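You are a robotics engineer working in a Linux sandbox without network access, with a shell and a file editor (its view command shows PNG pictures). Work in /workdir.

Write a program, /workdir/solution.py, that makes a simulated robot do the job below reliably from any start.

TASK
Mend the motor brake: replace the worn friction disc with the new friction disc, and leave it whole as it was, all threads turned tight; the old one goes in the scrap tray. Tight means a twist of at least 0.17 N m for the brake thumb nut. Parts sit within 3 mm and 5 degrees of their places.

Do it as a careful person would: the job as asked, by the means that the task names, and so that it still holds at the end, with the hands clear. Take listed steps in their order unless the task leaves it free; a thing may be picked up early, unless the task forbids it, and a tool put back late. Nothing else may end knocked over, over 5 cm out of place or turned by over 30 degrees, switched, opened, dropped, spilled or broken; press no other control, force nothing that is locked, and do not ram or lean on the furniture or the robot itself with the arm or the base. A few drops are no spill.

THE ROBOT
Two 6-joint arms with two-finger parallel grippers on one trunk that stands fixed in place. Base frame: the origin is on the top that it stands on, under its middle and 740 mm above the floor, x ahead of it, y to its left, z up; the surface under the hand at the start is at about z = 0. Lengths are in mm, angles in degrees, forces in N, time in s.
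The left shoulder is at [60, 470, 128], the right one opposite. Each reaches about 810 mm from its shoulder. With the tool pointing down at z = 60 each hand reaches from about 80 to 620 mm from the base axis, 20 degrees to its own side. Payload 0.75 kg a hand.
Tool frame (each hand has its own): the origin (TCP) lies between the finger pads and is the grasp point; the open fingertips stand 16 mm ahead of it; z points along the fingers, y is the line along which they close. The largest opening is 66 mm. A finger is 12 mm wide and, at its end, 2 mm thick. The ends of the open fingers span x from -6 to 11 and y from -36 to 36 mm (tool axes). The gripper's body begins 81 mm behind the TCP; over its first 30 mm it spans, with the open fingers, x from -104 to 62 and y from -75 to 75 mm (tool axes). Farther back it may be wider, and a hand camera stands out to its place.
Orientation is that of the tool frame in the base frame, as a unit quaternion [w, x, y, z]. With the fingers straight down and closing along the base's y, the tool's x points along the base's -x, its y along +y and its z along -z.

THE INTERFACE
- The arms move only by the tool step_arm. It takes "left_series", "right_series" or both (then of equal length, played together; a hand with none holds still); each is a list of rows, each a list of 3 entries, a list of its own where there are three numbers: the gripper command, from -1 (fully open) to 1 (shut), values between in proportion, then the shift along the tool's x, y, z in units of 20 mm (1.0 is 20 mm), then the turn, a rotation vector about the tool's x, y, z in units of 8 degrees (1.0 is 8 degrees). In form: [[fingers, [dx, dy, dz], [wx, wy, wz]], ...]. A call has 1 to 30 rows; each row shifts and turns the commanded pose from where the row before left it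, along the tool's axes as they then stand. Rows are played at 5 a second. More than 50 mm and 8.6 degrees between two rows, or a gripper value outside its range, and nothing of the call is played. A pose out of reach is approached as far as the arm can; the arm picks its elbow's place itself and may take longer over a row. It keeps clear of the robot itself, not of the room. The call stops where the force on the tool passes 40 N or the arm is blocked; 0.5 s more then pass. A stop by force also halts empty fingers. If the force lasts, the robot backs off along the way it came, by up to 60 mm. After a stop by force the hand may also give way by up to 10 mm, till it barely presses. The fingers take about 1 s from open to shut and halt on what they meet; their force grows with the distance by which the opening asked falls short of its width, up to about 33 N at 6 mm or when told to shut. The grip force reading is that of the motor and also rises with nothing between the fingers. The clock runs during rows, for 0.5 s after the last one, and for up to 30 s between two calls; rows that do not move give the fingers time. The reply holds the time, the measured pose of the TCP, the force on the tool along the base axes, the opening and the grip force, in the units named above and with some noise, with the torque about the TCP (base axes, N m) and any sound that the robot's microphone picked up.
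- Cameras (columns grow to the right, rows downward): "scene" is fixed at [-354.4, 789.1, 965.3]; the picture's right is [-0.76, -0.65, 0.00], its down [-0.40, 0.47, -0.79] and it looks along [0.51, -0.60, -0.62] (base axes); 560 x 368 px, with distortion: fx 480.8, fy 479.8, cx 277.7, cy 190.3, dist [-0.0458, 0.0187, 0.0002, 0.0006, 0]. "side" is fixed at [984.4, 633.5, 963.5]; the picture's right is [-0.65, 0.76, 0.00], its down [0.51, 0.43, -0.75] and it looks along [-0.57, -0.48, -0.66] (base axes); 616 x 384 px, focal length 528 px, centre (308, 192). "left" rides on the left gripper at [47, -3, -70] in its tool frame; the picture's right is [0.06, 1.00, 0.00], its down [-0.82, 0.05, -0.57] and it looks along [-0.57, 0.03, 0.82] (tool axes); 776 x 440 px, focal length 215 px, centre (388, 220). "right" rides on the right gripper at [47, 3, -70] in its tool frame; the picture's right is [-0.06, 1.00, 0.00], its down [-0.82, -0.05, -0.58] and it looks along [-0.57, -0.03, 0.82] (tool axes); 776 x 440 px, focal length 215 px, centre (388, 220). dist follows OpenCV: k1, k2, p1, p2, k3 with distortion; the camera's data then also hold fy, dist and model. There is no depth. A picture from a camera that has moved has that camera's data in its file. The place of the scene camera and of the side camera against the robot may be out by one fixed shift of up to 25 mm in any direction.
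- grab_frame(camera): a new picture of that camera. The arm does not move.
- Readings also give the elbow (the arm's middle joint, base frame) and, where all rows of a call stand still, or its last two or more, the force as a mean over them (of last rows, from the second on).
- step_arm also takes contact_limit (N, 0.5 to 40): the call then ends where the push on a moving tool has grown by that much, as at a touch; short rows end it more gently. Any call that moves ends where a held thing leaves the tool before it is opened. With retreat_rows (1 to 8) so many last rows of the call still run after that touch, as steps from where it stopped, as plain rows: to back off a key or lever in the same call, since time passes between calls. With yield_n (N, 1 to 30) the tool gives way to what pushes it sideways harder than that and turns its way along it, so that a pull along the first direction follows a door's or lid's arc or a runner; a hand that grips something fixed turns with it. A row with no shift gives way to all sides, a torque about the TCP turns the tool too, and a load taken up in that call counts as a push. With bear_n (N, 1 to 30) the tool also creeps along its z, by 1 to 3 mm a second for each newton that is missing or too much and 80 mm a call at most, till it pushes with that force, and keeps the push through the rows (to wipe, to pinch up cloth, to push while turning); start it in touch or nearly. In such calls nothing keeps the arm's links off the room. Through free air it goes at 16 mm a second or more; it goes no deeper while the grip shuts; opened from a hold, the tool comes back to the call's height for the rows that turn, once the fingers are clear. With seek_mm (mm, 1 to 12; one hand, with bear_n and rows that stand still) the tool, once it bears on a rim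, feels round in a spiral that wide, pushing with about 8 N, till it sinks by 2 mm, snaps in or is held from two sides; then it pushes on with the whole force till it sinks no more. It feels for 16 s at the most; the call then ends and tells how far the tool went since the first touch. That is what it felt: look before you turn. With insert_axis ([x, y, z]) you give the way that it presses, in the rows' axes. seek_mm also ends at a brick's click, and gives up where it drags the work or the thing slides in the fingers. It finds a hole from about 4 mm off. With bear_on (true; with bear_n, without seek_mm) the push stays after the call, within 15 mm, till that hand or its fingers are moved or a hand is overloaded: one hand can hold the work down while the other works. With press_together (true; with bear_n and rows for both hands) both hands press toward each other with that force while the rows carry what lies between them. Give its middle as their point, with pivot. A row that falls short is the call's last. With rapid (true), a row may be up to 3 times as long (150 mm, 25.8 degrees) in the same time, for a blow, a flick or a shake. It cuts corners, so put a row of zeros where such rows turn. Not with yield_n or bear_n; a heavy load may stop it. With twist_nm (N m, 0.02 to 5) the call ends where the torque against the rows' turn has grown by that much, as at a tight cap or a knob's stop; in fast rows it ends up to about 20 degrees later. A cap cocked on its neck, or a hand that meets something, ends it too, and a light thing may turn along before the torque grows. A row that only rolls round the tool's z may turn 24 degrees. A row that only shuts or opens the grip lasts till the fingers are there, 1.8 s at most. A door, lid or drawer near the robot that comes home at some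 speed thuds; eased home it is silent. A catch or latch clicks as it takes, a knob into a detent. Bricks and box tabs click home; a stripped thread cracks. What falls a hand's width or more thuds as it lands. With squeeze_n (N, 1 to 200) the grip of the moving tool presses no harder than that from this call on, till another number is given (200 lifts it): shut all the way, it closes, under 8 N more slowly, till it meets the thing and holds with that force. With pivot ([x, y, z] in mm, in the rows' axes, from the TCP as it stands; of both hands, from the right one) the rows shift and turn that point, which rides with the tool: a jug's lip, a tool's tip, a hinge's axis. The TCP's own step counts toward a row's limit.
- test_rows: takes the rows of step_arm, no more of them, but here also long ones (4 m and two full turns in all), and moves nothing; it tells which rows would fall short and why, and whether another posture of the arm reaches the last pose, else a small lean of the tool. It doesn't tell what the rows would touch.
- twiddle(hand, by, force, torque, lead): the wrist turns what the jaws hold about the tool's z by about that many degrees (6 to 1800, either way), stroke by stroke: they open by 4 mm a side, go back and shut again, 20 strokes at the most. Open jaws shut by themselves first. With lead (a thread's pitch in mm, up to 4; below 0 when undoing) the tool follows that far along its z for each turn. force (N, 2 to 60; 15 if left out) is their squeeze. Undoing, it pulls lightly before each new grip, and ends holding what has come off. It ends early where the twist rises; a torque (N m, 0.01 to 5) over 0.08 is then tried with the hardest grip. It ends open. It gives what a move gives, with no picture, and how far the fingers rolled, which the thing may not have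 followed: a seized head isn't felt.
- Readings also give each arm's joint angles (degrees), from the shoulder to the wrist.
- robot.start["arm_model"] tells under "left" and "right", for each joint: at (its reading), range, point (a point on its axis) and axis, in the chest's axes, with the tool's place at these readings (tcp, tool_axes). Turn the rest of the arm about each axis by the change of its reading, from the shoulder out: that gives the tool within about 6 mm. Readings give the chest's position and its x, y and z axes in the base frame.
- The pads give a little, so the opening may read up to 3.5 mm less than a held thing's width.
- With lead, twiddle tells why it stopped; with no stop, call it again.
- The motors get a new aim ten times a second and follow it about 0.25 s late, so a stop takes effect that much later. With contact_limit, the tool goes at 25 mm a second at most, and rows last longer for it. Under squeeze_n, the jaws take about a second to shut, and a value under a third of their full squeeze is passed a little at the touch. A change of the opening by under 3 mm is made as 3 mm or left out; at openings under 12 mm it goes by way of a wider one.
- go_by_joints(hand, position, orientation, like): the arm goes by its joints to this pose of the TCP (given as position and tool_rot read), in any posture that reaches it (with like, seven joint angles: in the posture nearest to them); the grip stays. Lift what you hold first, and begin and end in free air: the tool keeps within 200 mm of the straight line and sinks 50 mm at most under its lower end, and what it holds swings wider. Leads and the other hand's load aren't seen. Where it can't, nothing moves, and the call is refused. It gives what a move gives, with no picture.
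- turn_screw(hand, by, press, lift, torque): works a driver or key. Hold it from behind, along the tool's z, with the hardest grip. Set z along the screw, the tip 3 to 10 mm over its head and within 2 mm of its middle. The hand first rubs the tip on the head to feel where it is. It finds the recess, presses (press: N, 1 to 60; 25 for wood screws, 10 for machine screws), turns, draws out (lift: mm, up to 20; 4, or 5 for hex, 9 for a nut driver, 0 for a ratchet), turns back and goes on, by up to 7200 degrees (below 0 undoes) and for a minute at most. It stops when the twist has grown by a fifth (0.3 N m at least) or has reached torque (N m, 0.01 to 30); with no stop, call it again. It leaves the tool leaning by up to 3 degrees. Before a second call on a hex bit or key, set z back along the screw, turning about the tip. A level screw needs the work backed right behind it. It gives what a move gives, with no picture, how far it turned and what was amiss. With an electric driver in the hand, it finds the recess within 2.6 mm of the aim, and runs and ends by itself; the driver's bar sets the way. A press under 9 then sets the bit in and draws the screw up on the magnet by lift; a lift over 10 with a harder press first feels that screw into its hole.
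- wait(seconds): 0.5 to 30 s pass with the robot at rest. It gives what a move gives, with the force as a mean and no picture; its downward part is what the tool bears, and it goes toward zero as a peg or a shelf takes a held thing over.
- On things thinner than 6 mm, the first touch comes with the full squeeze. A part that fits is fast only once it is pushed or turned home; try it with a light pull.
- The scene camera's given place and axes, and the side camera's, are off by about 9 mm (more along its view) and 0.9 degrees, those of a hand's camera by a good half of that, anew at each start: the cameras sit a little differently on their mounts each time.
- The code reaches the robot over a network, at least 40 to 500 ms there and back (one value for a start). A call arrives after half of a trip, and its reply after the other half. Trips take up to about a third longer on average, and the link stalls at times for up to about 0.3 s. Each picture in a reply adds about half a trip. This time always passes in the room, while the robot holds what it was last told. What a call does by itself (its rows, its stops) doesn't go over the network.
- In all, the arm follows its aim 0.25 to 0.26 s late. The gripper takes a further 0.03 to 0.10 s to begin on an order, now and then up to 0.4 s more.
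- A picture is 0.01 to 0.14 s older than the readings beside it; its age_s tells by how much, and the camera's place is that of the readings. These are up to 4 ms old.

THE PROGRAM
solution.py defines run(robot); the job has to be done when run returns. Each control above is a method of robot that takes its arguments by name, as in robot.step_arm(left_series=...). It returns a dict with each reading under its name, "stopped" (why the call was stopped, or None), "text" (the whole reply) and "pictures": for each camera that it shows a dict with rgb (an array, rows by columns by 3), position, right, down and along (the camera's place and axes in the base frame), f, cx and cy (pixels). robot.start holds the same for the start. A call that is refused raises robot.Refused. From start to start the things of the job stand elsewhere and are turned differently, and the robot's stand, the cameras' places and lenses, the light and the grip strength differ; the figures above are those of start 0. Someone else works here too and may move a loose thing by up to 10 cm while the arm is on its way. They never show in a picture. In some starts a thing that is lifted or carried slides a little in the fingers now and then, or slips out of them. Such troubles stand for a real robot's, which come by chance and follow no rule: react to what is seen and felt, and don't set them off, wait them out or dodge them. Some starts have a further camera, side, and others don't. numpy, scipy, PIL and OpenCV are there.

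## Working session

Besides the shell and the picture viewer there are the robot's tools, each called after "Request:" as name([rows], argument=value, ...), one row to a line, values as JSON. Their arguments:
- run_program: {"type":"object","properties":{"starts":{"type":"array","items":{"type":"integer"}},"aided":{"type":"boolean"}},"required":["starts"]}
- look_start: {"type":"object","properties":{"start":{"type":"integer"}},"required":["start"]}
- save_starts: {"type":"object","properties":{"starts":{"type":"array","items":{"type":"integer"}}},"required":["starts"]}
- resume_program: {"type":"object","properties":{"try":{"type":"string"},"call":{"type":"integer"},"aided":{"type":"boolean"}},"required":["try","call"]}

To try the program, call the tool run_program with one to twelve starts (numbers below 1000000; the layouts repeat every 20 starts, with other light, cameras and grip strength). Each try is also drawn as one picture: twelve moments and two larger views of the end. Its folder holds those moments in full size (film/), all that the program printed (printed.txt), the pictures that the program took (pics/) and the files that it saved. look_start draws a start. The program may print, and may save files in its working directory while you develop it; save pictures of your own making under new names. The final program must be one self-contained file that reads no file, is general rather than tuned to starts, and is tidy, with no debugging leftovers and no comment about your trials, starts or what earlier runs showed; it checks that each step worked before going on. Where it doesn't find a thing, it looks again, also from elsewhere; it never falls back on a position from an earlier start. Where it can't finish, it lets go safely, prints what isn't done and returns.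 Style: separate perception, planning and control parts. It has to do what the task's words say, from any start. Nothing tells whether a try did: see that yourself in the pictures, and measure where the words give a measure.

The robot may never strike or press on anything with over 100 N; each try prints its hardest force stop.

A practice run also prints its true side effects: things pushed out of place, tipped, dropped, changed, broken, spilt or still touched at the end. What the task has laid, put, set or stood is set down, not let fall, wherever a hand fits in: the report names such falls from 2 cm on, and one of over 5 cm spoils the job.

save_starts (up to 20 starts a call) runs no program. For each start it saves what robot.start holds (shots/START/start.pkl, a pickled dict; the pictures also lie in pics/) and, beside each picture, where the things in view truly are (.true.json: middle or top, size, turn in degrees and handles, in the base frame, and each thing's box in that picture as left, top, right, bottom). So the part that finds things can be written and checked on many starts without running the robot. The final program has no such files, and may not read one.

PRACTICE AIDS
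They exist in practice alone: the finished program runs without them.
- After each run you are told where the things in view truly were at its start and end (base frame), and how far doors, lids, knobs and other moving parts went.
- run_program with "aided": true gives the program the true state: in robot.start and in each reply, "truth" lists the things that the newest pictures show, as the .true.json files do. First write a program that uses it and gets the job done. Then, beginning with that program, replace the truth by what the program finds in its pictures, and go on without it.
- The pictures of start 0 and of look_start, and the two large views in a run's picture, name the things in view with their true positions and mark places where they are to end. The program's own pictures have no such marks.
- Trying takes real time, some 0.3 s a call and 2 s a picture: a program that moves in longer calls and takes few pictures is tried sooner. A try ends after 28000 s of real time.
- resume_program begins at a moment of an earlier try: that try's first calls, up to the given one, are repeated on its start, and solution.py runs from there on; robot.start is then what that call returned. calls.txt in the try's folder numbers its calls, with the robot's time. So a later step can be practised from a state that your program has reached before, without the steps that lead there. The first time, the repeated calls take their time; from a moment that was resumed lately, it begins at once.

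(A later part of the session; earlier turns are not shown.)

```bash
cd /workdir; cat src/d_plan.py src/e_ctl.py src/f_job.py src/z_dev.py
```

```text
# ---------------------------------------------------------------------------
# Planning
# ---------------------------------------------------------------------------

DOWN = np.diag([-1., 1., -1.])
PINCH = np.array([1.5, 0, 12])   # where the pads hold a part, in the tool frame
WRIST, ARM_REACH = 200., 588.    # wrist behind the TCP; farthest useful wrist from the shoulder
TILTS = (0, 8, 14, 20, 26, 32)
CLEAR = 166.                     # height at which things pass over the assembled brake


def hand_pose(position, heading, tilt=0.):
    """Fingers down, camera behind them as seen along `heading`, wrist leaning back by `tilt`."""
    return upright(*position, heading) @ twist(np.array([0, 0, 0, 0, -tilt, 0.])) @ frame((0, 0, 0), DOWN)


def grasp_of(part, heading, tilt):
    """The tool's pose in the frame of a part that it grips."""
    return hand_pose((0, 0, part.pinch), heading, tilt) @ frame(-PINCH * (part.solids is not NUT, 1, 1))


def heading_of(tool):
    return yaw_of(tool @ upright(yaw=90)) - 90


def outward(chain, position):
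    """The heading from an arm's shoulder to a place."""
    return bearing(position[:2] - chain.shoulder[:2])


def stretch(chain, positions, heading, tilt):
    """Distance from the shoulder to the wrist, with the TCP at these positions."""
    heading, tilt = np.radians(heading), np.radians(tilt)
    back = np.stack(np.broadcast_arrays(-np.cos(heading) * np.sin(tilt), -np.sin(heading) * np.sin(tilt), np.cos(tilt)), -1)
    return norm(positions + WRIST * back - chain.shoulder, axis=-1)


def nearest_turn(wanted, base, period):
    """The angle nearest to `wanted` among `base` and its repeats; `wanted` itself with no period."""
    return wanted + wrap(base - wanted, period) if period else wanted


# ---------------------------------------------------------------------------
# Control
# ---------------------------------------------------------------------------

STILL = [[0., 0., 0.], [0., 0., 0.]]


class Arm:
    """One arm with its gripper and camera.

    A soft joint stops short of its aim by an angle that depends on the way it
    was moving.  Every move leads each joint by that angle and learns it anew.
    """

    def __init__(self, robot, hand, alignment):
        self.robot, self.hand, self.alignment = robot, hand, alignment
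        self.side = 1 if hand == "left" else -1
        self.chain = Chain(robot.start, hand)
        self.take(robot.start)
        self.command, self.aim = self.reading, self.joints
        self.lead = {1: np.array([.15, .6, .1, .15, .5, .4]), -1: np.array([-.15, -1., -.8, .1, .1, -.1])}
        self.fingers = -1.
        shot = robot.start["pictures"][hand]
        axes = Rotation.from_matrix(np.transpose([shot["right"], shot["down"], shot["along"]]))
        self.mount = inv(self.reading) @ frame(shot["position"], axes.as_matrix())
        self.gains = np.ones(3)
        self.held = self.hold = None   # the part in the fingers, and its pose in the tool frame
        self.travelled = 0.

    def take(self, reply):
        def read(key):
            return np.array(reply[f"{self.hand}_{key}"], float)

        self.reading = frame(read("position"), Rotation.from_quat(np.roll(read("tool_rot"), -1)).as_matrix())
        self.force, self.torque, self.width = read("ft_force"), read("ft_torque"), float(read("width"))
        self.stopped = reply["stopped"]
        joints = read("joint angles")[Chain.MOVING]
        pose, jacobian = self.chain.forward(joints)
        self.joints = joints + np.linalg.solve(jacobian.T @ jacobian + 3 * np.eye(6), jacobian.T @ gap(pose, self.reading))

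    @property
    def tool(self):
        return self.chain.pose(self.joints + self.alignment.offsets(self.hand))

    @property
    def camera(self):
        return self.tool @ self.mount

    def picture(self):
        picture = Picture(self.robot.grab_frame(camera=self.hand)["pictures"][self.hand], self.gains)
        picture.blank_fingers(self.mount, self.width)
        return picture

    def play(self, steps, **options):
        """Play rows of (fingers, step in the tool frame)."""
        for first in range(0, len(steps), 30):
            batch = steps[first:first + 30]
            rows = [[fingers, (step[:3] / 20).tolist(), (step[3:] / 8).tolist()] for fingers, step in batch]
            self.take(self.robot.step_arm(**{self.hand + "_series": rows}, **options))
            for self.fingers, step in batch:
                self.command = self.command @ twist(step)
            if self.stopped:
                self.command = self.reading
                break
        self.aim = self.chain.inverse(self.command, self.joints)

    def follow(self, aims, **options):
        poses = [self.command] + [self.chain.pose(aim) for aim in aims]
        self.play([(self.fingers, untwist(inv(a) @ b).round(6)) for a, b in zip(poses, poses[1:])], **options)

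    def go(self, *goals, step=25., free=True, **options):
        """Move the tool in straight lines; `free` says that it will touch nothing."""
        offsets = self.alignment.offsets(self.hand)
        start, joints, anchor, aim = self.tool, self.joints, self.joints, self.aim
        way, aims = np.zeros(6), []
        for goal in goals:
            error = gap(start, goal)
            self.travelled += norm(error[:3]) + 3 * norm(error[3:])
            count = int(max(norm(error[:3]) / step, norm(error[3:]) / 6)) + 1
            for share in np.arange(1, count + 1) / count:
                joints = self.chain.inverse(between(start, goal, share), joints + offsets) - offsets
                moves = abs(joints - anchor) > .05
                way, anchor = np.where(moves, np.sign(joints - anchor), way), np.where(moves, joints, anchor)
                aim = np.where(way == 0, aim, joints + np.where(way > 0, self.lead[1], self.lead[-1]))
                aims.append(aim)
            start = goal
        if norm(gap(self.chain.pose(joints + offsets), start)) > 2:
            raise Trouble(f"the {self.hand} arm cannot reach {start[:3, 3].round()}")
        before = self.joints
        eased = [np.where(way == 0, aim, joints + (self.lead[1] + self.lead[-1]) / 2)] if free else []
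        self.follow(aims + [aim] * 2 + eased, **options)
        if free and self.stopped:
            raise Trouble(f"the {self.hand} arm was stopped: {self.stopped}")
        for joint in np.flatnonzero(way) if free else ():
            lead = self.lead[way[joint]]
            trust = .7 if abs(joints - before)[joint] > 1 else .4
            lead[joint] += trust * (aim[joint] - self.joints[joint] - lead[joint])

    def settle(self, goal, slack=.7, step=20.):
        """Go to a pose and correct what is left over."""
        for _ in range(4):
            self.go(goal, step=step)
            error = gap(self.tool, goal)
            if norm(error[:2]) < slack and abs(error[2]) < 1 + slack and abs(error[3:]).max() < .8:
                break

    def ease(self):
        """Stop pushing, and stay."""
        self.follow([self.joints + (self.lead[1] + self.lead[-1]) / 2])

    def open(self, opening):
        self.play([(1 - 2 * opening / OPEN, np.zeros(6))] * 2)

    def shut(self, squeeze=200):
        self.play([(1., np.zeros(6))] * 2, squeeze_n=squeeze)

    def roll_rows(self, fingers, angle, rate=23.):
        count = int(abs(angle) / rate) + 1
        return [(fingers, np.array([0, 0, 0, 0, 0, angle / count]))] * count + [(fingers, np.zeros(6))] * 2

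    def rise(self, height):
        """Lift the tool straight up to at least this height."""
        tool = self.tool
        if tool[2, 3] < height - 3:
            self.go(raised(tool, height - tool[2, 3]))


# ---------------------------------------------------------------------------
# The job
# ---------------------------------------------------------------------------

class Job:
    def __init__(self, robot):
        self.alignment = Alignment()
        self.arms = [Arm(robot, hand, self.alignment) for hand in ("left", "right")]
        self.fan = Part("fan", FAN, upright(z=122), 26, 18, 0, "white", 20)
        self.nuts = [Part("thumb nut", NUT, upright(y=y, z=102), 24, 8.5, 0, "yellow", 7.5) for y in (STUD_Y, -STUD_Y)]
        self.magnet = Part("magnet", MAGNET, upright(z=76), 58, 14, 180, "yellow", 26.5)
        self.armature = Part("armature", ARMATURE, upright(z=67), 58, 5.5, 180, "grey", 21)
        self.worn = Part("worn disc", DISC, upright(z=58), 52, 5.5, 60, "dark", 21)
        self.new = Part("new disc", DISC, upright(z=58), 52, 5.5, 60, "yellow", 21, "table")
        self.parts = [self.fan, *self.nuts, self.magnet, self.armature, self.worn, self.new]
        self.tray = None

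    @property
    def brake(self):
        return self.alignment.brake

    def brake_solids(self, with_parts=True):
        return BRAKE + [solid.moved(part.seat, with_parts)
                        for part in self.parts if part.place == "brake" for solid in part.solids]

    def look(self, arm):
        picture = arm.picture()
        if arm.held:
            fit = picture.fit(arm.held.solids, inv(arm.mount) @ arm.hold, spread(2, 2, 3, 1.5, 1.5, 3), (9, 7, 5, 4, 3, 2, 2))
            note('held',arm.held.name,fit.quality,gap(arm.hold,arm.mount@fit.pose));show(arm.held.solids,fit.pose,picture)
            if fit.quality > .5:
                arm.hold = arm.mount @ fit.pose
            picture.blank_solids(arm.held.solids, inv(arm.mount) @ arm.hold)
        self.alignment.loosen(arm.hand, .04 + min(.3, arm.travelled / 1500))
        arm.travelled = 0.
        solids, expected, doubt = self.brake_solids(not arm.held), self.alignment.expect(arm), self.alignment.doubt(arm)
        fit = picture.fit(solids, expected, doubt)
        if fit.quality < .6:
            fit = picture.search(solids, expected, doubt, 40)[0]
        before=arm.tool;show(solids,fit.pose,picture)
        if fit.quality > .5:
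            self.alignment.update(arm, fit)
        note('look',arm.hand,fit.quality,gap(before,arm.tool),'off',self.alignment.offsets(arm.hand),self.alignment.state[12:])
        return picture

    def rest(self, arm):
        arm.rise(CLEAR + 16)
        arm.go(hand_pose((225, 320 * arm.side, 300), 0), step=35)

    def survey(self):
        pictures = []
        for arm in self.arms:
            arm.go(hand_pose((225, 320 * arm.side, arm.tool[2, 3]), 0), step=35)
            shot = arm.robot.grab_frame(camera=arm.hand)["pictures"][arm.hand]
            arm.mount, quality = find_mount(Picture(shot), arm.mount)
            picture = arm.picture()
            arm.gains = picture.white_balance()
            pictures.append(arm.picture())
            note('mount',quality,arm.gains)
        for arm, picture in zip(self.arms, pictures):
            middle = middle_of_patch(picture.map_of("green", arm.camera, 30) & (abs(MAP_Y) < 300), 120)
            first = arm is self.arms[0]
            if first:
                self.alignment.state[12:14] = middle
            expected = inv(arm.camera) @ upright(*middle, 0, self.alignment.state[14])
            fit = picture.search(self.brake_solids(), expected, spread(15, 15, 15, 3, 3, 5), 60, np.arange(-90, 90, 10) if first else span(8, 4))[0]
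            self.alignment.update(arm, fit);show(self.brake_solids(),fit.pose,picture)
            note('brake',middle,fit.quality,self.alignment.state)
        arm, picture = self.arms[0], pictures[0]
        middle = middle_of_patch(picture.map_of("yellow", arm.camera, 21) & (norm(CELLS - self.brake[:2, 3], axis=1) > 130).reshape(MAP_SHAPE) & (MAP_X < self.brake[0, 3] + 60)[:, None], 40)
        self.new.pose = upright(*middle, 12)
        arm, picture = self.arms[1], pictures[1]
        self.tray = upright(*middle_of_patch(picture.map_of("red", arm.camera, 25), 150))
        note('disc',middle,'tray',self.tray[:2,3])

    def hover(self, arm, goal, height):
        """Travel above everything to a place over a tool pose, then sink to `height` over it."""
        lowest = CLEAR + (arm.hold[2, 3] + 3 if arm.held else 16)
        top = max(lowest, goal[2, 3] + height)
        tool = arm.tool
        ways = [raised(tool, lowest - tool[2, 3])] if tool[2, 3] < lowest - 3 else []
        arm.go(*ways, raised(goal, top - goal[2, 3]), raised(goal, height), step=22 if arm.held else 30)

    def find(self, arm, part, reach):
        picture = arm.picture()
        yaws = np.arange(-30, 31, 10) if part.period and reach > 5 else (0,)
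        fit = picture.search(part.solids, inv(arm.camera) @ part.pose, spread(6, 6, 4, .6, .6, 8), reach, yaws)[0]
        show(part.solids,fit.pose,picture);note('find',part.name,fit.quality,gap(part.pose,arm.camera@fit.pose))
        pose = arm.camera @ fit.pose
        part.pose = upright(*pose[:3, 3], yaw_of(pose))

    def grip(self, arm, part, pose):
        arm.shut()
        note('grip',part.name,arm.width)
        if abs(arm.width - part.width + 1.5) > 2.5:
            raise Dropped(f"the fingers missed the {part.name}")
        arm.held, arm.hold, part.place = part, inv(arm.tool) @ pose, "hand"
        arm.hold[1, 3] = 0

    def pick(self, arm, part, tilt=0):
        heading = nearest_turn(outward(arm.chain, part.pose[:3, 3]), yaw_of(part.pose) + 90, part.period)
        self.hover(arm, part.pose @ grasp_of(part, heading - yaw_of(part.pose), tilt), 70)
        self.find(arm, part, 25)
        grasp = grasp_of(part, nearest_turn(heading - yaw_of(part.pose), 90, part.period), tilt)
        arm.go(raised(part.pose @ grasp, part.height - part.pinch + 14))
        self.find(arm, part, 4)
        arm.open(part.opening)
        arm.settle(part.pose @ grasp, 1., 8)
        self.grip(arm, part, part.pose)
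        arm.go(raised(arm.tool, 25), step=8)

    def release(self, arm, lift=30):
        part = arm.held
        arm.ease()
        pose = arm.tool @ arm.hold
        arm.open(part.opening)
        arm.held = None
        arm.go(raised(arm.tool, lift), step=10)
        arm.open(OPEN)
        return pose

    def put(self, arm, spot, floor=0.):
        part = arm.held
        pose = arm.tool @ arm.hold
        goal = upright(*spot, floor, yaw_of(pose) + wrap(outward(arm.chain, np.array(spot)) - heading_of(arm.tool))) @ inv(arm.hold)
        self.hover(arm, goal, 30)
        arm.go(raised(goal, 8), step=8)
        for depth in (1, -4, -9, -14):
            before = arm.tool[2, 3]
            arm.go(raised(goal, depth), step=3, free=False)
            note('put',depth,gap(goal,arm.tool),arm.force)
            if before - arm.tool[2, 3] < 1.5:
                break
        pose = self.release(arm)
        part.place, part.pose = "table", upright(*pose[:2, 3], floor, yaw_of(pose))
        self.find(arm, part, 10)

    def over_seat(self, arm, part, tilt=0):
        heading = nearest_turn(outward(arm.chain, self.brake[:3, 3]) - yaw_of(self.brake), 90, 180)
        grasp = grasp_of(part, heading, tilt)
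        self.hover(arm, self.brake @ part.seat @ grasp, CLEAR + 6 - part.seat[2, 3] - part.pinch)
        self.look(arm)
        arm.go(raised(self.brake @ part.seat @ grasp, part.height - part.pinch + 14))
        self.look(arm)
        arm.open(part.opening)
        return grasp

    def take_off(self, arm, part, tilt=0):
        grasp = self.over_seat(arm, part, tilt)
        arm.settle(self.brake @ part.seat @ grasp, step=8)
        self.grip(arm, part, self.brake @ part.seat)
        goal = self.brake @ part.seat @ inv(arm.hold)
        arm.go(raised(goal, SHAFT_TOP + 18 - part.seat[2, 3]), step=6, free=False)
        note('lifted',gap(goal,arm.tool),arm.force)
        self.look(arm)

    def strokes(self, arm, nut, grasp, way, count, height, squeeze=200):
        opened = 1 - 2 * (nut.width + 10) / OPEN
        arm.settle(raised(self.brake @ nut.seat @ grasp @ upright(yaw=-52 * way), height), step=8)
        for k in range(count):
            arm.play([(1., np.zeros(6))] + arm.roll_rows(1., 104 * way), squeeze_n=squeeze)
            note('stroke',arm.torque[2],(arm.aim-arm.joints)[5],arm.width,(arm.tool[:3,3]-(self.brake@nut.seat@grasp)[:3,3]),arm.force)
            arm.play([(opened, np.zeros(6))] + arm.roll_rows(opened, -104 * way))

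    def unscrew(self, arm, nut):
        grasp = self.over_seat(arm, nut)
        for k in range(7):
            self.strokes(arm, nut, grasp, -1, 3, .85 * k)
        pose = raised(self.brake @ nut.seat, 5.5)
        arm.settle(pose @ grasp)
        self.grip(arm, nut, pose)
        arm.go(raised(pose @ grasp, 22), step=5, free=False)
        note('lifted',gap(pose@grasp,arm.tool),arm.force)
        self.look(arm)

    def seat_goal(self, arm, height):
        part = arm.held
        yaw = nearest_turn(self.heading - yaw_of(self.brake) - heading_of(inv(arm.hold)), 0, part.period)
        return raised(self.brake @ part.seat @ upright(yaw=yaw), height) @ inv(arm.hold)

    def insert(self, arm, stops, depths):
        part = arm.held
        self.heading = nearest_turn(outward(arm.chain, self.brake[:3, 3]), yaw_of(self.brake) + 90, 180)
        self.hover(arm, self.seat_goal(arm, 0), CLEAR - part.seat[2, 3])
        self.look(arm)
        for stop in stops:
            arm.go(self.seat_goal(arm, stop + 6 - part.seat[2, 3]), step=6)
            self.look(arm)
            arm.go(self.seat_goal(arm, stop - part.seat[2, 3]), step=3)
            note('stop',stop,gap(self.seat_goal(arm, stop - part.seat[2, 3]),arm.tool),arm.force)
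        for depth in depths:
            arm.go(self.seat_goal(arm, depth), step=3, free=False)
            note('depth',depth,gap(self.seat_goal(arm, 0),arm.tool),arm.force,arm.stopped)
        self.look(arm)
        note('seated',gap(self.seat_goal(arm, 0),arm.tool))
        self.release(arm, 20)
        part.place = "brake"
        self.look(arm)

    def mend(self):
        left, right = self.arms
        self.survey()
        self.take_off(left, self.fan);self.put(left, (160, 160))
        self.unscrew(left, self.nuts[0]);self.put(left, (200, 300));self.rest(left)
        self.unscrew(right, self.nuts[1]);self.put(right, (170, -230));self.rest(right)
        self.take_off(left, self.magnet);self.put(left, (300, 330));self.rest(left)
        self.take_off(right, self.armature);self.put(right, (155, -120))
        self.take_off(right, self.worn);self.put(right, self.tray[:2, 3], 5);self.rest(right)
        mark('bare')
        self.pick(left, self.new);self.insert(left, (146, 72), (8, 2, -3, -8));self.rest(left);mark('disc')
        self.pick(right, self.armature);self.insert(right, (146, 118, 80), (8, 2, -3, -8));self.rest(right);mark('armature')
        self.pick(left, self.magnet);self.insert(left, (146, 118), (36, 30, 20, 10, 2, -3, -8));mark('magnet')
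        for arm, nut in zip(self.arms, self.nuts):
            self.pick(arm, nut);self.insert(arm, (118,), (10, 5, 0, -4));mark('nut on')
            grasp = self.over_seat(arm, nut)
            for k in range(8):
                self.strokes(arm, nut, grasp, 1, 3, max(0, 5.5 - .85 * k), 8)
            arm.open(34);self.rest(arm);mark('nut')
        self.pick(left, self.fan);self.insert(left, (144,), (14, 8, 2, -3, -8, -13, -18, -23));self.rest(left);mark('fan')


def run(robot):
    Job(robot).mend()


# ---- development hooks
import pickle,os,traceback
np.set_printoptions(precision=2,suppress=True,linewidth=220)
DEV=dict(n=0,calls=0,t=0,truth=None,pics=[],mov=[],job=None,last=None)
NOTES=open('notes.txt','w')
def note(*a):
    print('%d|%.0f'%(DEV['calls'],DEV['t']),*[('%.2f'%x if isinstance(x,(float,np.floating)) else x) for x in a],file=NOTES,flush=True)
def show(solids,pose,picture):
    rows=picture.edges(solids,pose);u,_=picture.trace(rows,pose);DEV['pics'][picture.idx]['fits'].append((u[picture.clear(u)].astype(np.float32),pose))
def mark(tag):
    note('MARK',tag)
    for t in DEV['truth'] or []:
        if 'centre' in t and 'leaflet' not in t['name']:note('     ',t['name'],t['centre'],t['yaw'],t['tilt'])
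    j=DEV['job'];rb=[a.robot for a in j.arms]
    for a in j.arms:a.robot=None
    st={k:v for k,v in j.__dict__.items()}
    DEV.setdefault('marks',{})[DEV['calls']]=(tag,dict(state=j.alignment.state,cov=j.alignment.covariance,tray=j.tray,arms=[{k:(v.copy() if hasattr(v,'copy') else v) if k!='lead' else {d:x.copy() for d,x in v.items()} for k,v in a.__dict__.items() if k not in('robot','alignment','chain','held')} for a in j.arms],parts=[(p.place,p.pose) for p in j.parts]))
    for a,r in zip(j.arms,rb):a.robot=r
class Spy:
    def __init__(s,r):s.r=r;s.start=r.start;s.Refused=r.Refused
    def __getattr__(s,n):
        def f(**k):
            o=getattr(s.r,n)(**k);DEV['calls']+=1;DEV['t']=o.get('time_s',DEV['t']);DEV['truth']=o.get('truth',DEV['truth'])
            if n=='grab_frame':
                p=o['pictures'][k['camera']];DEV['pics'].append(dict(call=DEV['calls'],hand=k['camera'],png=cv2.imencode('.png',p['rgb'])[1],fits=[],truth=o.get('truth')))
            else:
                if o['stopped']:note('STOPPED',o['stopped'])
                for l in o['text'].split('\n'):
                    if any(w in l.lower() for w in('sound','heard','click','thud','crack')):note('TEXT',l)
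            return o
        return f
_pinit=Picture.__init__
def _pi(s,*a,**k):_pinit(s,*a,**k);s.idx=len(DEV['pics'])-1
Picture.__init__=_pi
_apic=Arm.picture
def _ap(s):
    p=_apic(s);DEV['pics'][-1].update(tool=s.tool,mount=s.mount,width=s.width,gains=s.gains,joints=s.joints,brake=s.alignment.brake,held=s.held and s.held.name,hold=s.hold);note('pic',p.idx,s.hand,s.tool[:3,3]);return p
Arm.picture=_ap
_follow=Arm.follow
def _fo(s,aims,**k):
    q0=s.joints;_follow(s,aims,**k);DEV['mov'].append(dict(call=DEV['calls'],hand=s.hand,q0=q0,aims=np.array(aims),q=s.joints,F=s.force,T=s.torque,held=s.held and s.held.name,lead={d:x.copy() for d,x in s.lead.items()}))
Arm.follow=_fo
_jinit=Job.__init__
def _ji(s,r):_jinit(s,r);DEV['job']=s
Job.__init__=_ji
_run=run
def run(robot):
    try:_run(Spy(robot))
    except Exception:
        note(traceback.format_exc());print(traceback.format_exc()[-600:])
    finally:
        pickle.dump(dict(pics=DEV['pics'],mov=DEV['mov'],marks=DEV.get('marks'),model=robot.start.get('arm_model'),chest=robot.start.get('chest position')),open('dev.pkl','wb'))
```

```bash
cd /workdir; cat an1.py; echo ----; cat an2.py; echo ----; cat an3.py; echo; ls runs; ls runs/009_start0 | head -20; head -c 2500 runs/009_start0/calls.txt; echo; sed -n 1,140p runs/009_start0/notes.txt | cut -c1-200
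```

```text
import pickle,sys,glob
exec(open('src/a_geom.py').read())
np.set_printoptions(precision=2,suppress=True,linewidth=220)
D=pickle.load(open(sys.argv[1]+'/dev.pkl','rb'));lo,hi=int(sys.argv[2]),int(sys.argv[3])
for m in D['mov']:
    if lo<=m['call']<=hi:
        A=m['aims'];pre=A[-2] if len(A)>1 else A[-1]
        print(m['call'],m['hand'][0],str(m['held'])[:4],len(A),'dq',m['q']-m['q0'],'aim-q',pre-m['q'],'eased',A[-1]-m['q'],'F',m['F'])
----
import pickle,sys,glob
exec(open('src/a_geom.py').read())
np.set_printoptions(precision=2,suppress=True,linewidth=220)
D=pickle.load(open(sys.argv[1]+'/dev.pkl','rb'));lo,hi=int(sys.argv[2]),int(sys.argv[3])
S={'arm_model':D['model'],'chest position':D['chest']}
for h in('left','right'):
    C=Chain(S,h);X=[];Y=[];N=[]
    for m in D['mov']:
        if m['hand']!=h:continue
        T,J=C.forward(m['q']);W=T[:3,3]-200*T[:3,2];Jw=J[:3]*180/np.pi/1000+np.cross(J[3:].T,(W-T[:3,3])/1000).T
        tau=Jw.T@m['F']+J[3:].T@m['T']*np.array([0,0,0,1,1,1]);e=m['aims'][-1]-m['q'];X.append(e);Y.append(tau);N.append(m['call'])
        if lo<=m['call']<=hi:print(m['call'],h[0],str(m['held'])[:4],T[:3,3].round(),'e',e,'tau',tau,'T',m['T'])
    X=np.array(X);Y=np.array(Y)
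    for j in range(6):
        k=np.polyfit(X[:,j],Y[:,j],1);print(h,j,k,np.std(Y[:,j]-np.polyval(k,X[:,j])),np.std(Y[:,j]))
----
import pickle,sys,glob
exec(open('src/a_geom.py').read())
np.set_printoptions(precision=2,suppress=True,linewidth=220)
D=pickle.load(open('runs/005_start0/id.pkl','rb'));S=pickle.load(open('shots/0/start.pkl','rb'));C=Chain(S,'left')
for tag,h,cq,r in D[:52]:
    q=np.array(r['left_joint angles'])[Chain.MOVING];F=np.array(r['left_ft_force']);Tq=np.array(r['left_ft_torque'])
    T,J=C.forward(q);W=T[:3,3]-200*T[:3,2];Jw=J[:3]*180/np.pi/1000+np.cross(J[3:].T,(W-T[:3,3])/1000).T
    print('%.1f'%tag,r['time_s'],'q',q,'e',cq-q,'tau',Jw.T@F+J[3:].T@Tq*np.array([0,0,0,1,1,1]),'F',F)

002_start0
003_start0
004_start0
005_start0
006_start0
007_start0
008_start0
009_start0
calls.txt
dev.pkl
film
film.png
notes.txt
pics
printed.txt
solution.py
1 2.6 s step_arm
2 2.8 s grab_frame
3 3.4 s grab_frame
4 3.7 s grab_frame
5 6.3 s step_arm
6 6.5 s grab_frame
7 7.1 s grab_frame
8 7.4 s grab_frame
9 13.7 s step_arm
10 13.9 s grab_frame
11 15.8 s step_arm
12 15.9 s grab_frame
13 17.7 s step_arm
14 19.6 s step_arm
15 21.3 s step_arm
16 22.8 s step_arm
17 24.4 s step_arm
18 25.9 s step_arm
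19 28.2 s step_arm
20 28.4 s grab_frame
21 33.7 s step_arm
22 35.6 s step_arm
23 37.3 s step_arm
24 38.8 s step_arm
25 40.6 s step_arm
26 41.5 s step_arm
27 43.6 s step_arm
28 45.7 s step_arm
29 47.2 s step_arm
30 47.4 s grab_frame
31 51.0 s step_arm
32 51.2 s grab_frame
33 53.1 s step_arm
34 53.3 s grab_frame
35 55.0 s step_arm
36 58.1 s step_arm
37 59.6 s step_arm
38 61.1 s step_arm
39 62.6 s step_arm
40 65.1 s step_arm
41 67.6 s step_arm
42 70.1 s step_arm
43 72.6 s step_arm
44 75.1 s step_arm
45 78.0 s step_arm
46 79.5 s step_arm
47 82.0 s step_arm
48 85.3 s step_arm
49 87.8 s step_arm
50 90.3 s step_arm
51 92.8 s step_arm
52 96.1 s step_arm
53 97.6 s step_arm
54 100.3 s step_arm
55 102.8 s step_arm
56 105.3 s step_arm
57 107.8 s step_arm
58 110.3 s step_arm
59 113.6 s step_arm
60 115.1 s step_arm
61 117.6 s step_arm
62 120.9 s step_arm
63 123.6 s step_arm
64 126.1 s step_arm
65 129.0 s step_arm
66 131.5 s step_arm
67 133.0 s step_arm
68 135.5 s step_arm
69 138.8 s step_arm
70 141.3 s step_arm
71 143.8 s step_arm
72 146.5 s step_arm
73 149.1 s step_arm
74 150.6 s step_arm
75 152.2 s step_arm
76 153.7 s step_arm
77 155.2 s step_arm
78 157.9 s step_arm
79 160.4 s step_arm
80 162.9 s step_arm
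81 166.2 s step_arm
82 168.9 s step_arm
83 172.3 s step_arm
84 173.8 s step_arm
85 176.2 s step_arm
86 179.6 s step_arm
87 182.3 s step_arm
88 184.8 s step_arm
89 187.5 s step_arm
90 190.4 s step_arm
91 193.6 s step_arm
92 195.1 s step_arm
93 196.5 s step_arm
94 197.9 s step_arm
95 200.0 s step_arm
96 200.1 s grab_frame
97 206.0 s step_arm
98 207.9 s step_arm
99 209.7 s step_arm
100 211.2 s step_arm
101 212.2 s step_arm
102 214.4 s step_arm
103 216.4 s step_arm
104 217.9 s step_arm
105 218.1 s grab_frame
106 220.7 s step_arm
107 223.8 s step_arm
108 228.6 s step_arm
109 228.7 s grab_frame
110 230.6 s step_arm
111 230.8 s grab_frame
112 232.5 s step_arm
113 235.6 s step_arm
114 237.1 s step_arm
115 239.8 s step_arm
116 242.3 s step_arm
117 244.9 s step_arm
118 247.4 s step_arm
119 249.9 s step_arm
120 252.4 s step_arm
121 253.9 s step_arm
122 256.4 s step_arm
123 258.9 s step_arm
124 261.4 s step_arm
125 263.9 s step_arm
126 266.4 s 
3|3 pic 1 left [223.99 323.7  307.6 ]
4|3 pic 2 left [223.99 323.7  307.6 ]
4|3 mount 0.93 [1.03 0.98 0.99]
7|6 pic 4 right [ 223.78 -322.58  307.31]
8|6 pic 5 right [ 223.78 -322.58  307.31]
8|6 mount 0.99 [1.02 1.01 0.97]
8|6 brake [292.  52.] 0.90 [ -0.03  -0.27  -0.16   2.01  -0.91   0.09   0.     0.     0.     0.     0.     0.   301.51  -3.33   0.8 ]
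8|6 brake [276. -52.] 0.87 [ -0.32  -1.57   0.76   2.01  -0.45  -0.61  -0.62  -1.21   0.19   2.21  -0.83   2.39 294.1    2.19   0.36]
8|6 disc [288. 216.] tray [ 296. -248.]
10|14 pic 6 left [292.85  -0.33 184.7 ]
10|14 look left 0.96 [ 2.29 -4.13 -9.09  0.43 -0.28 -0.48] off [-0.18 -0.11 -0.08  1.57 -0.82 -1.02] [295.77  -1.22  -0.1 ]
12|16 pic 7 left [293.04  -3.86 173.9 ]
12|16 look left 0.91 [ 0.1  -0.05 -0.05 -0.   -0.02  0.01] off [-0.18 -0.1  -0.09  1.55 -0.83 -1.01] [295.8   -1.16  -0.1 ]
18|26 grip fan 24.80
19|28 TEXT heard: pop
19|28 lifted [ 0.54 -0.95 22.8   1.16  0.66 -0.07] [-4.8  9.7 -8.5]
20|28 pic 8 left [296.18  -3.63 176.11]
20|28 held fan 0.85 [-0.23  0.38  0.39 -0.68 -1.81 -0.01]
20|28 look left 0.97 [-0.16  0.04  0.02  0.01  0.04  0.01] off [-0.17 -0.1  -0.09  1.58 -0.8  -1.  ] [295.81  -1.16  -0.1 ]
23|37 put 1 [ 0.93 -0.31  1.4  -0.02 -0.09 -0.05] [ 0.1 -2.9  4.1]
24|39 put -4 [ 0.97 -0.52 -0.6  -0.09 -0.11  0.08] [ 0.4  3.2 10.7]
25|41 put -9 [ 0.98 -0.51 -0.79 -0.16 -0.13  0.08] [-0.6  3.2 27.6]
30|47 pic 9 left [162.   156.29  65.37]
30|47 find fan 0.92 [-0.02 -0.04 -0.59 -0.22 -0.2  -0.  ]
32|51 pic 10 left [295.78  40.45 184.64]
32|51 look left 0.88 [-0.19 -0.25  0.47 -0.01 -0.08 -0.04] off [-0.11 -0.1  -0.18  1.52 -0.76 -0.98] [295.9   -1.18  -0.12]
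34|53 pic 11 left [294.76  40.06 143.03]
34|53 look left 0.86 [-0.27  0.43 -0.18  0.05  0.05  0.05] off [-0.12 -0.16 -0.05  1.54 -0.75 -0.93] [295.79  -1.07  -0.1 ]
40|65 stroke -0.06 0.71 22.80 [-0.39  0.34 -0.76] [ 0.2 -0.3  0.4]
42|70 stroke -0.08 0.72 22.40 [-0.09  0.12 -0.24] [ 1.  -2.  -0.6]
44|75 stroke -0.02 0.53 22.40 [-0.27  0.37  0.23] [ 2.  -3.2  0.7]
47|82 stroke -0.08 0.64 22.80 [-0.48  0.33  1.05] [-4.2  8.7  0.2]
49|88 stroke 0.02 0.45 22.40 [0.03 0.08 1.15] [ 1.3 -1.3  0.8]
51|93 stroke -0.04 0.25 22.40 [-0.48  0.33  1.57] [-4.   6.9  0.4]
54|100 stroke -0.06 0.55 22.80 [-0.4   0.34  2.14] [-1.   1.6  0.4]
56|105 stroke -0.03 0.35 22.40 [-0.39  0.49  2.36] [ 0.4 -0.5  0.6]
58|110 stroke -0.10 0.72 22.40 [0.12 0.08 2.46] [-2.7  5.   0. ]
61|118 stroke -0.05 0.55 22.80 [-0.47  0.6   3.41] [-5.4  8.7 -0.7]
63|124 stroke -0.06 0.38 22.60 [-0.19  0.3   3.95] [ 0.  -0.6  0.9]
65|129 stroke -0.05 0.46 22.40 [-0.01  0.23  3.97] [ 0.2 -1.2  2.3]
68|136 stroke -0.01 0.47 22.40 [-0.48  0.77  4.24] [-3.3  5.4 -0.2]
70|141 stroke -0.06 0.47 22.80 [0.03 0.36 4.62] [-0.8  3.5 -0.5]
72|146 stroke -0.08 0.58 22.30 [0.18 0.04 5.03] [0.4 0.3 1.9]
78|158 stroke -0.05 0.45 22.40 [0.   0.21 4.25] [-0.6  2.4 -0.3]
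80|163 stroke -0.10 0.55 22.80 [ 0.43 -0.01  4.28] [ 2.2 -4.8  0.7]
82|169 stroke -0.06 0.55 22.40 [0.22 0.21 4.34] [ 4.2 -6.8  3.4]
85|176 stroke -0.01 0.61 22.40 [0.1  0.21 5.84] [ 2.2 -3.   2.7]
87|182 stroke -0.06 0.58 22.80 [0.09 0.03 6.13] [-0.6  2.2  0. ]
89|188 stroke -0.02 0.38 22.80 [ 0.12 -0.18  6.43] [-2.2  5.  -0.5]
94|198 grip thumb nut 22.40
95|200 lifted [-0.35  0.1  20.53  0.16  0.07 -0.19] [-1.5  1.9 -7.6]
96|200 pic 12 left [295.51  40.02 148.53]
96|200 held thumb nut 0.90 [ 0.62  0.17 -1.94 -0.34 -0.23  0.  ]
96|200 look left 0.80 [ 0.16  0.02  0.79 -0.01 -0.07  0.  ] off [-0.11 -0.19 -0.15  1.48 -0.67 -0.92] [295.8   -1.09  -0.1 ]
99|210 put 1 [ 0.17 -0.57  1.81 -0.17 -0.    0.15] [-0.1 -0.7 13.5]
100|211 put -4 [ 0.32 -1.1   0.82 -0.51 -0.25  0.15] [-4.   3.5 27.7]
105|218 pic 13 left [201.15 295.83  51.86]
105|218 find thumb nut 0.97 [ 0.13  0.45  2.25  0.05 -0.01 -0.  ]
109|229 pic 14 right [295.03 -40.86 185.16]
109|229 look right 0.81 [-0.05  4.55 -5.36 -0.03 -0.06  0.37] off [-0.64 -0.71 -0.02  2.11 -1.11  2.46] [298.24   0.24  -0.02]
111|231 pic 15 right [296.38 -40.36 140.84]
111|231 look right 0.85 [-0.51 -0.2  -0.24 -0.04  0.    0.03] off [-0.6  -0.77  0.13  2.1  -1.16  2.48] [298.15   0.19  -0.03]
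115|240 stroke -0.08 -0.35 22.80 [-0.42 -0.38  0.88] [-2.7 -2.1  1.1]
117|245 stroke -0.04 -0.34 22.40 [-0.41 -0.41  1.01] [-4.6 -7.5  0.1]
119|250 stroke -0.10 -0.44 22.60 [-0.45 -0.52  1.4 ] [-1.2 -4.1  0.3]
122|256 stroke -0.04 -0.28 22.60 [-0.21 -0.7   0.41] [-1.5 -2.7  2.8]
124|261 stroke -0.07 -0.46 22.40 [-0.61 -0.4   1.02] [-1.7 -4.7  0.2]
126|266 stroke -0.06 -0.46 22.40 [-0.34 -0.18  1.42] [-3.6 -5.   0.1]
129|273 stroke -0.09 -0.56 22.80 [-0.76  0.03  1.7 ] [2.  3.1 5.1]
131|278 stroke -0.05 -0.45 22.30 [-0.74 -0.11  2.21] [-3.5 -7.4 -0.5]
133|283 stroke -0.08 -0.44 22.60 [-1.52  0.29  2.61] [-0.7  1.2  4.6]
137|291 stroke -0.03 -0.28 22.80 [-0.75 -0.05  3.49] [-5.2 -7.1 -0.5]
139|296 stroke -0.06 -0.38 22.30 [-0.45 -0.32  2.9 ] [2.2 4.6 3.8]
141|301 stroke -0.11 -0.54 22.40 [-0.26 -0.45  3.12] [-0.9 -1.5  3.3]
144|308 stroke -0.05 -0.37 22.80 [-0.56 -0.34  3.7 ] [-1.3 -1.1  2.7]
146|313 stroke -0.04 -0.25 22.40 [-0.64 -0.16  4.81] [-0.1 -1.3  3. ]
148|318 stroke -0.05 -0.38 22.40 [-1.34  0.25  5.  ] [-0.5  0.4  4.2]
152|326 stroke -0.06 -0.04 22.80 [-0.74 -0.24  4.61] [-1.6 -3.1  0.9]
154|331 stroke -0.09 -0.34 22.40 [-0.53 -0.33  4.51] [-5.1 -7.2 -0.1]
156|336 stroke -0.04 -0.36 22.30 [-0.76 -0.06  4.9 ] [-1.1 -1.7  1.1]
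161|346 stroke -0.06 -0.34 22.80 [-0.66 -0.06  5.4 ] [-4.3 -7.4 -0.6]
163|351 stroke -0.06 -0.24 22.60 [-0.95  0.04  5.3 ] [-2.2 -3.   3.8]
165|356 stroke -0.06 -0.34 22.40 [-0.66  0.13  5.51] [-1.7 -1.1  1.1]
168|363 grip thumb nut 22.40
169|365 lifted [ 0.13  0.4  18.49 -0.42  0.25 -0.08] [-2.3 -3.6 -6.2]
170|365 pic 16 right [298.25 -40.4  146.49]
170|365 held thumb nut 0.97 [ 0.78 -0.01 -1.76  0.1  -0.16  0.  ]
170|365 look right 0.78 [ 0.31  0.05 -0.13  0.02 -0.02  0.08] off [-0.62 -0.75  0.12  2.09 -1.2   2.38] [298.15   0.19  -0.03]
173|374 put 1 [-0.28 -1.43  0.65 -0.19 -0.09 -0.08] [0.7 1.6 4.9]
174|376 put -4 [ 0.19 -0.5   0.23  0.11 -0.24 -0.08] [-1.  -5.4 24.1]
179|382 pic 17 right [ 170.54 -230.19   48.49]
179|382 find thumb nut 0.87 [-0.37  0.14  0.25 -0.08 -0.03 -0.  ]
183|393 pic 18 left [298.16  -1.96 183.01]
183|393 look left 0.90 [ 0.37 -0.48 -0.78 -0.11  0.05 -0.09] off [-0.47 -0.14 -0.1   1.58 -0.86 -1.28] [298.41   0.02  -0.06]
185|395 pic 19 left [296.2   -1.93 115.37]
185|395 look left 0.85 [-0.31  0.23 -0.04  0.    0.07  0.05] off [-0.47 -0.2   0.02  1.64 -0.88 -1.23] [298.31   0.09  -0.05]
191|404 grip magnet 57.60
192|408 lifted [-0.49  0.9  76.26  0.65  0.46 -0.26] [-10.7  22.4 -12.4]
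193|408 pic 20 left [297.75  -0.8  178.77]
193|408 held magnet 0.97 [-0.32  0.02 -0.35  0.08 -0.31 -0.04]
193|408 look left 0.94 [ 0.25  0.   -0.17  0.01 -0.04 -0.01] off [-0.48 -0.18  0.03  1.6  -0.92 -1.26] [298.33   0.08  -0.05]
196|418 put 1 [-0.29  0.47  1.35 -0.1   0.05  0.29] [ 0.8 -1.4  1.7]
197|420 put -4 [ 0.75  0.3  -0.42 -0.35 -0.26 -0.25] [-1.8 -1.9 20.5]
198|421 put -9 [ 1.61 -0.45 -0.89 -0.61 -0.64  0.07] [-4.2  3.6 26.8]
203|427 pic 21 left [302.99 328.33  59.33]
203|427 find magnet 0.92 [-0.18  0.43 -0.55 -0.05 -0.1   0.08]
207|436 pic 22 right [298.82   2.32 181.73]
207|436 look right 0.91 [-0.24  0.18  0.04  0.01 -0.   -0.22] off [-0.62 -0.74  0.1   2.1  -1.2   2.62] [298.46   0.15  -0.05]
209|439 pic 23 right [298.09   1.    86.69]
209|439 look right 0.72 [-0.14  0.44 -0.28 -0.05  0.04  0.17] off [-0.59 -0.59 -0.12  2.1  -1.07  2.48] [298.61   0.23  -0.03]
215|448 grip armature 57.50
216|452 lifted [-1.85 -1.31 93.62  0.23 -0.01  0.23] [ -7.6 -16.   -8.9]
217|452 pic 24 right [296.72  -0.05 178.04]
217|452 held armature 0.79 [-0.58 -0.05  0.28  0.44 -0.23 -0.1 ]
217|452 look right 0.92 [ 0.52 -0.11 -0.1  -0.01 -0.07 -0.08] off [-0.61 -0.58 -0.12  2.03 -1.1   2.52] [298.67   0.26  -0.02]
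220|461 put 1 [ 0.41 -0.99  0.5  -0.06 -0.09 -0.13] [-1.  -1.   1.2]
221|463 put -4 [ 0.84 -0.39 -0.98  0.11 -0.16 -0.15] [-0.1  4.1 14.6]
226|468 pic 25 right [ 155.52 -121.88   50.15]
226|468 find armature 0.84 [-0.45  0.04 -2.01  0.32 -0.37 -0.28]
228|473 pic 26 right [297.19   4.47 182.9 ]
228|473 look right 0.83 [-0.03 -0.3   0.38 -0.04 -0.   -0.05] off [-0.62 -0.62 -0.13  2.01 -1.03  2.55] [298.61   0.23  -0.03]
230|475 pic 27 right [298.56   1.55  90.91]
230|475 look right 0.77 [-0.63  0.36 -1.11  0.02  0.1   0.12] off [-0.58 -0.54 -0.04  2.11 -1.16  2.46] [298.66   0.26  -0.02]
236|485 grip worn disc 50.50
237|489 lifted [-1.1   1.23 98.49 -0.02  0.22  0.03] [ -8.9 -19.8  -7.8]
238|489 pic 28 right [297.51   2.67 175.13]
238|489 held worn disc 0.90 [ 0.42 -0.    0.61 -0.51  0.82 -1.  ]
238|489 look right 0.91 [ 0.49 -0.4   0.57 -0.01 -0.05 -0.05] off [-0.63 -0.57 -0.11  2.06 -1.08  2.46] [298.81   0.33  -0.01]
241|499 put 1 [-0.98 -0.12  0.95 -0.15  0.21 -0.2 ] [ 0.  -0.3  9.4]
242|500 put -4 [ 0.4   1.43  0.62  0.34 -0.3   0.35] [ 1.2  0.8 21.6]
247|506 pic 29 right [ 294.57 -246.18   54.7 ]
247|506 find worn disc 0.86 [-0.38  0.02  0.42 -0.13  0.2  -0.94]
249|511 MARK bare
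249|511       new friction disc [295.0, 200.0, 17.0] -76.00 0
249|511       brake armature [150.0, -120.0, 4.0] -105.00 0
249|511       brake magnet [298.0, 330.0, 13.0] -30.00 0
249|511       brake thumb nut [198.0, 299.0, 7.0] -35.00 0
249|511       white brake fan [159.0, 159.0, 16.0] -72.00 0
249|511       worn friction disc [291.0, -246.0, 10.0] -136.00 0
249|511       scrap tray [295.0, -250.0, 18.0] -90.00 0
```

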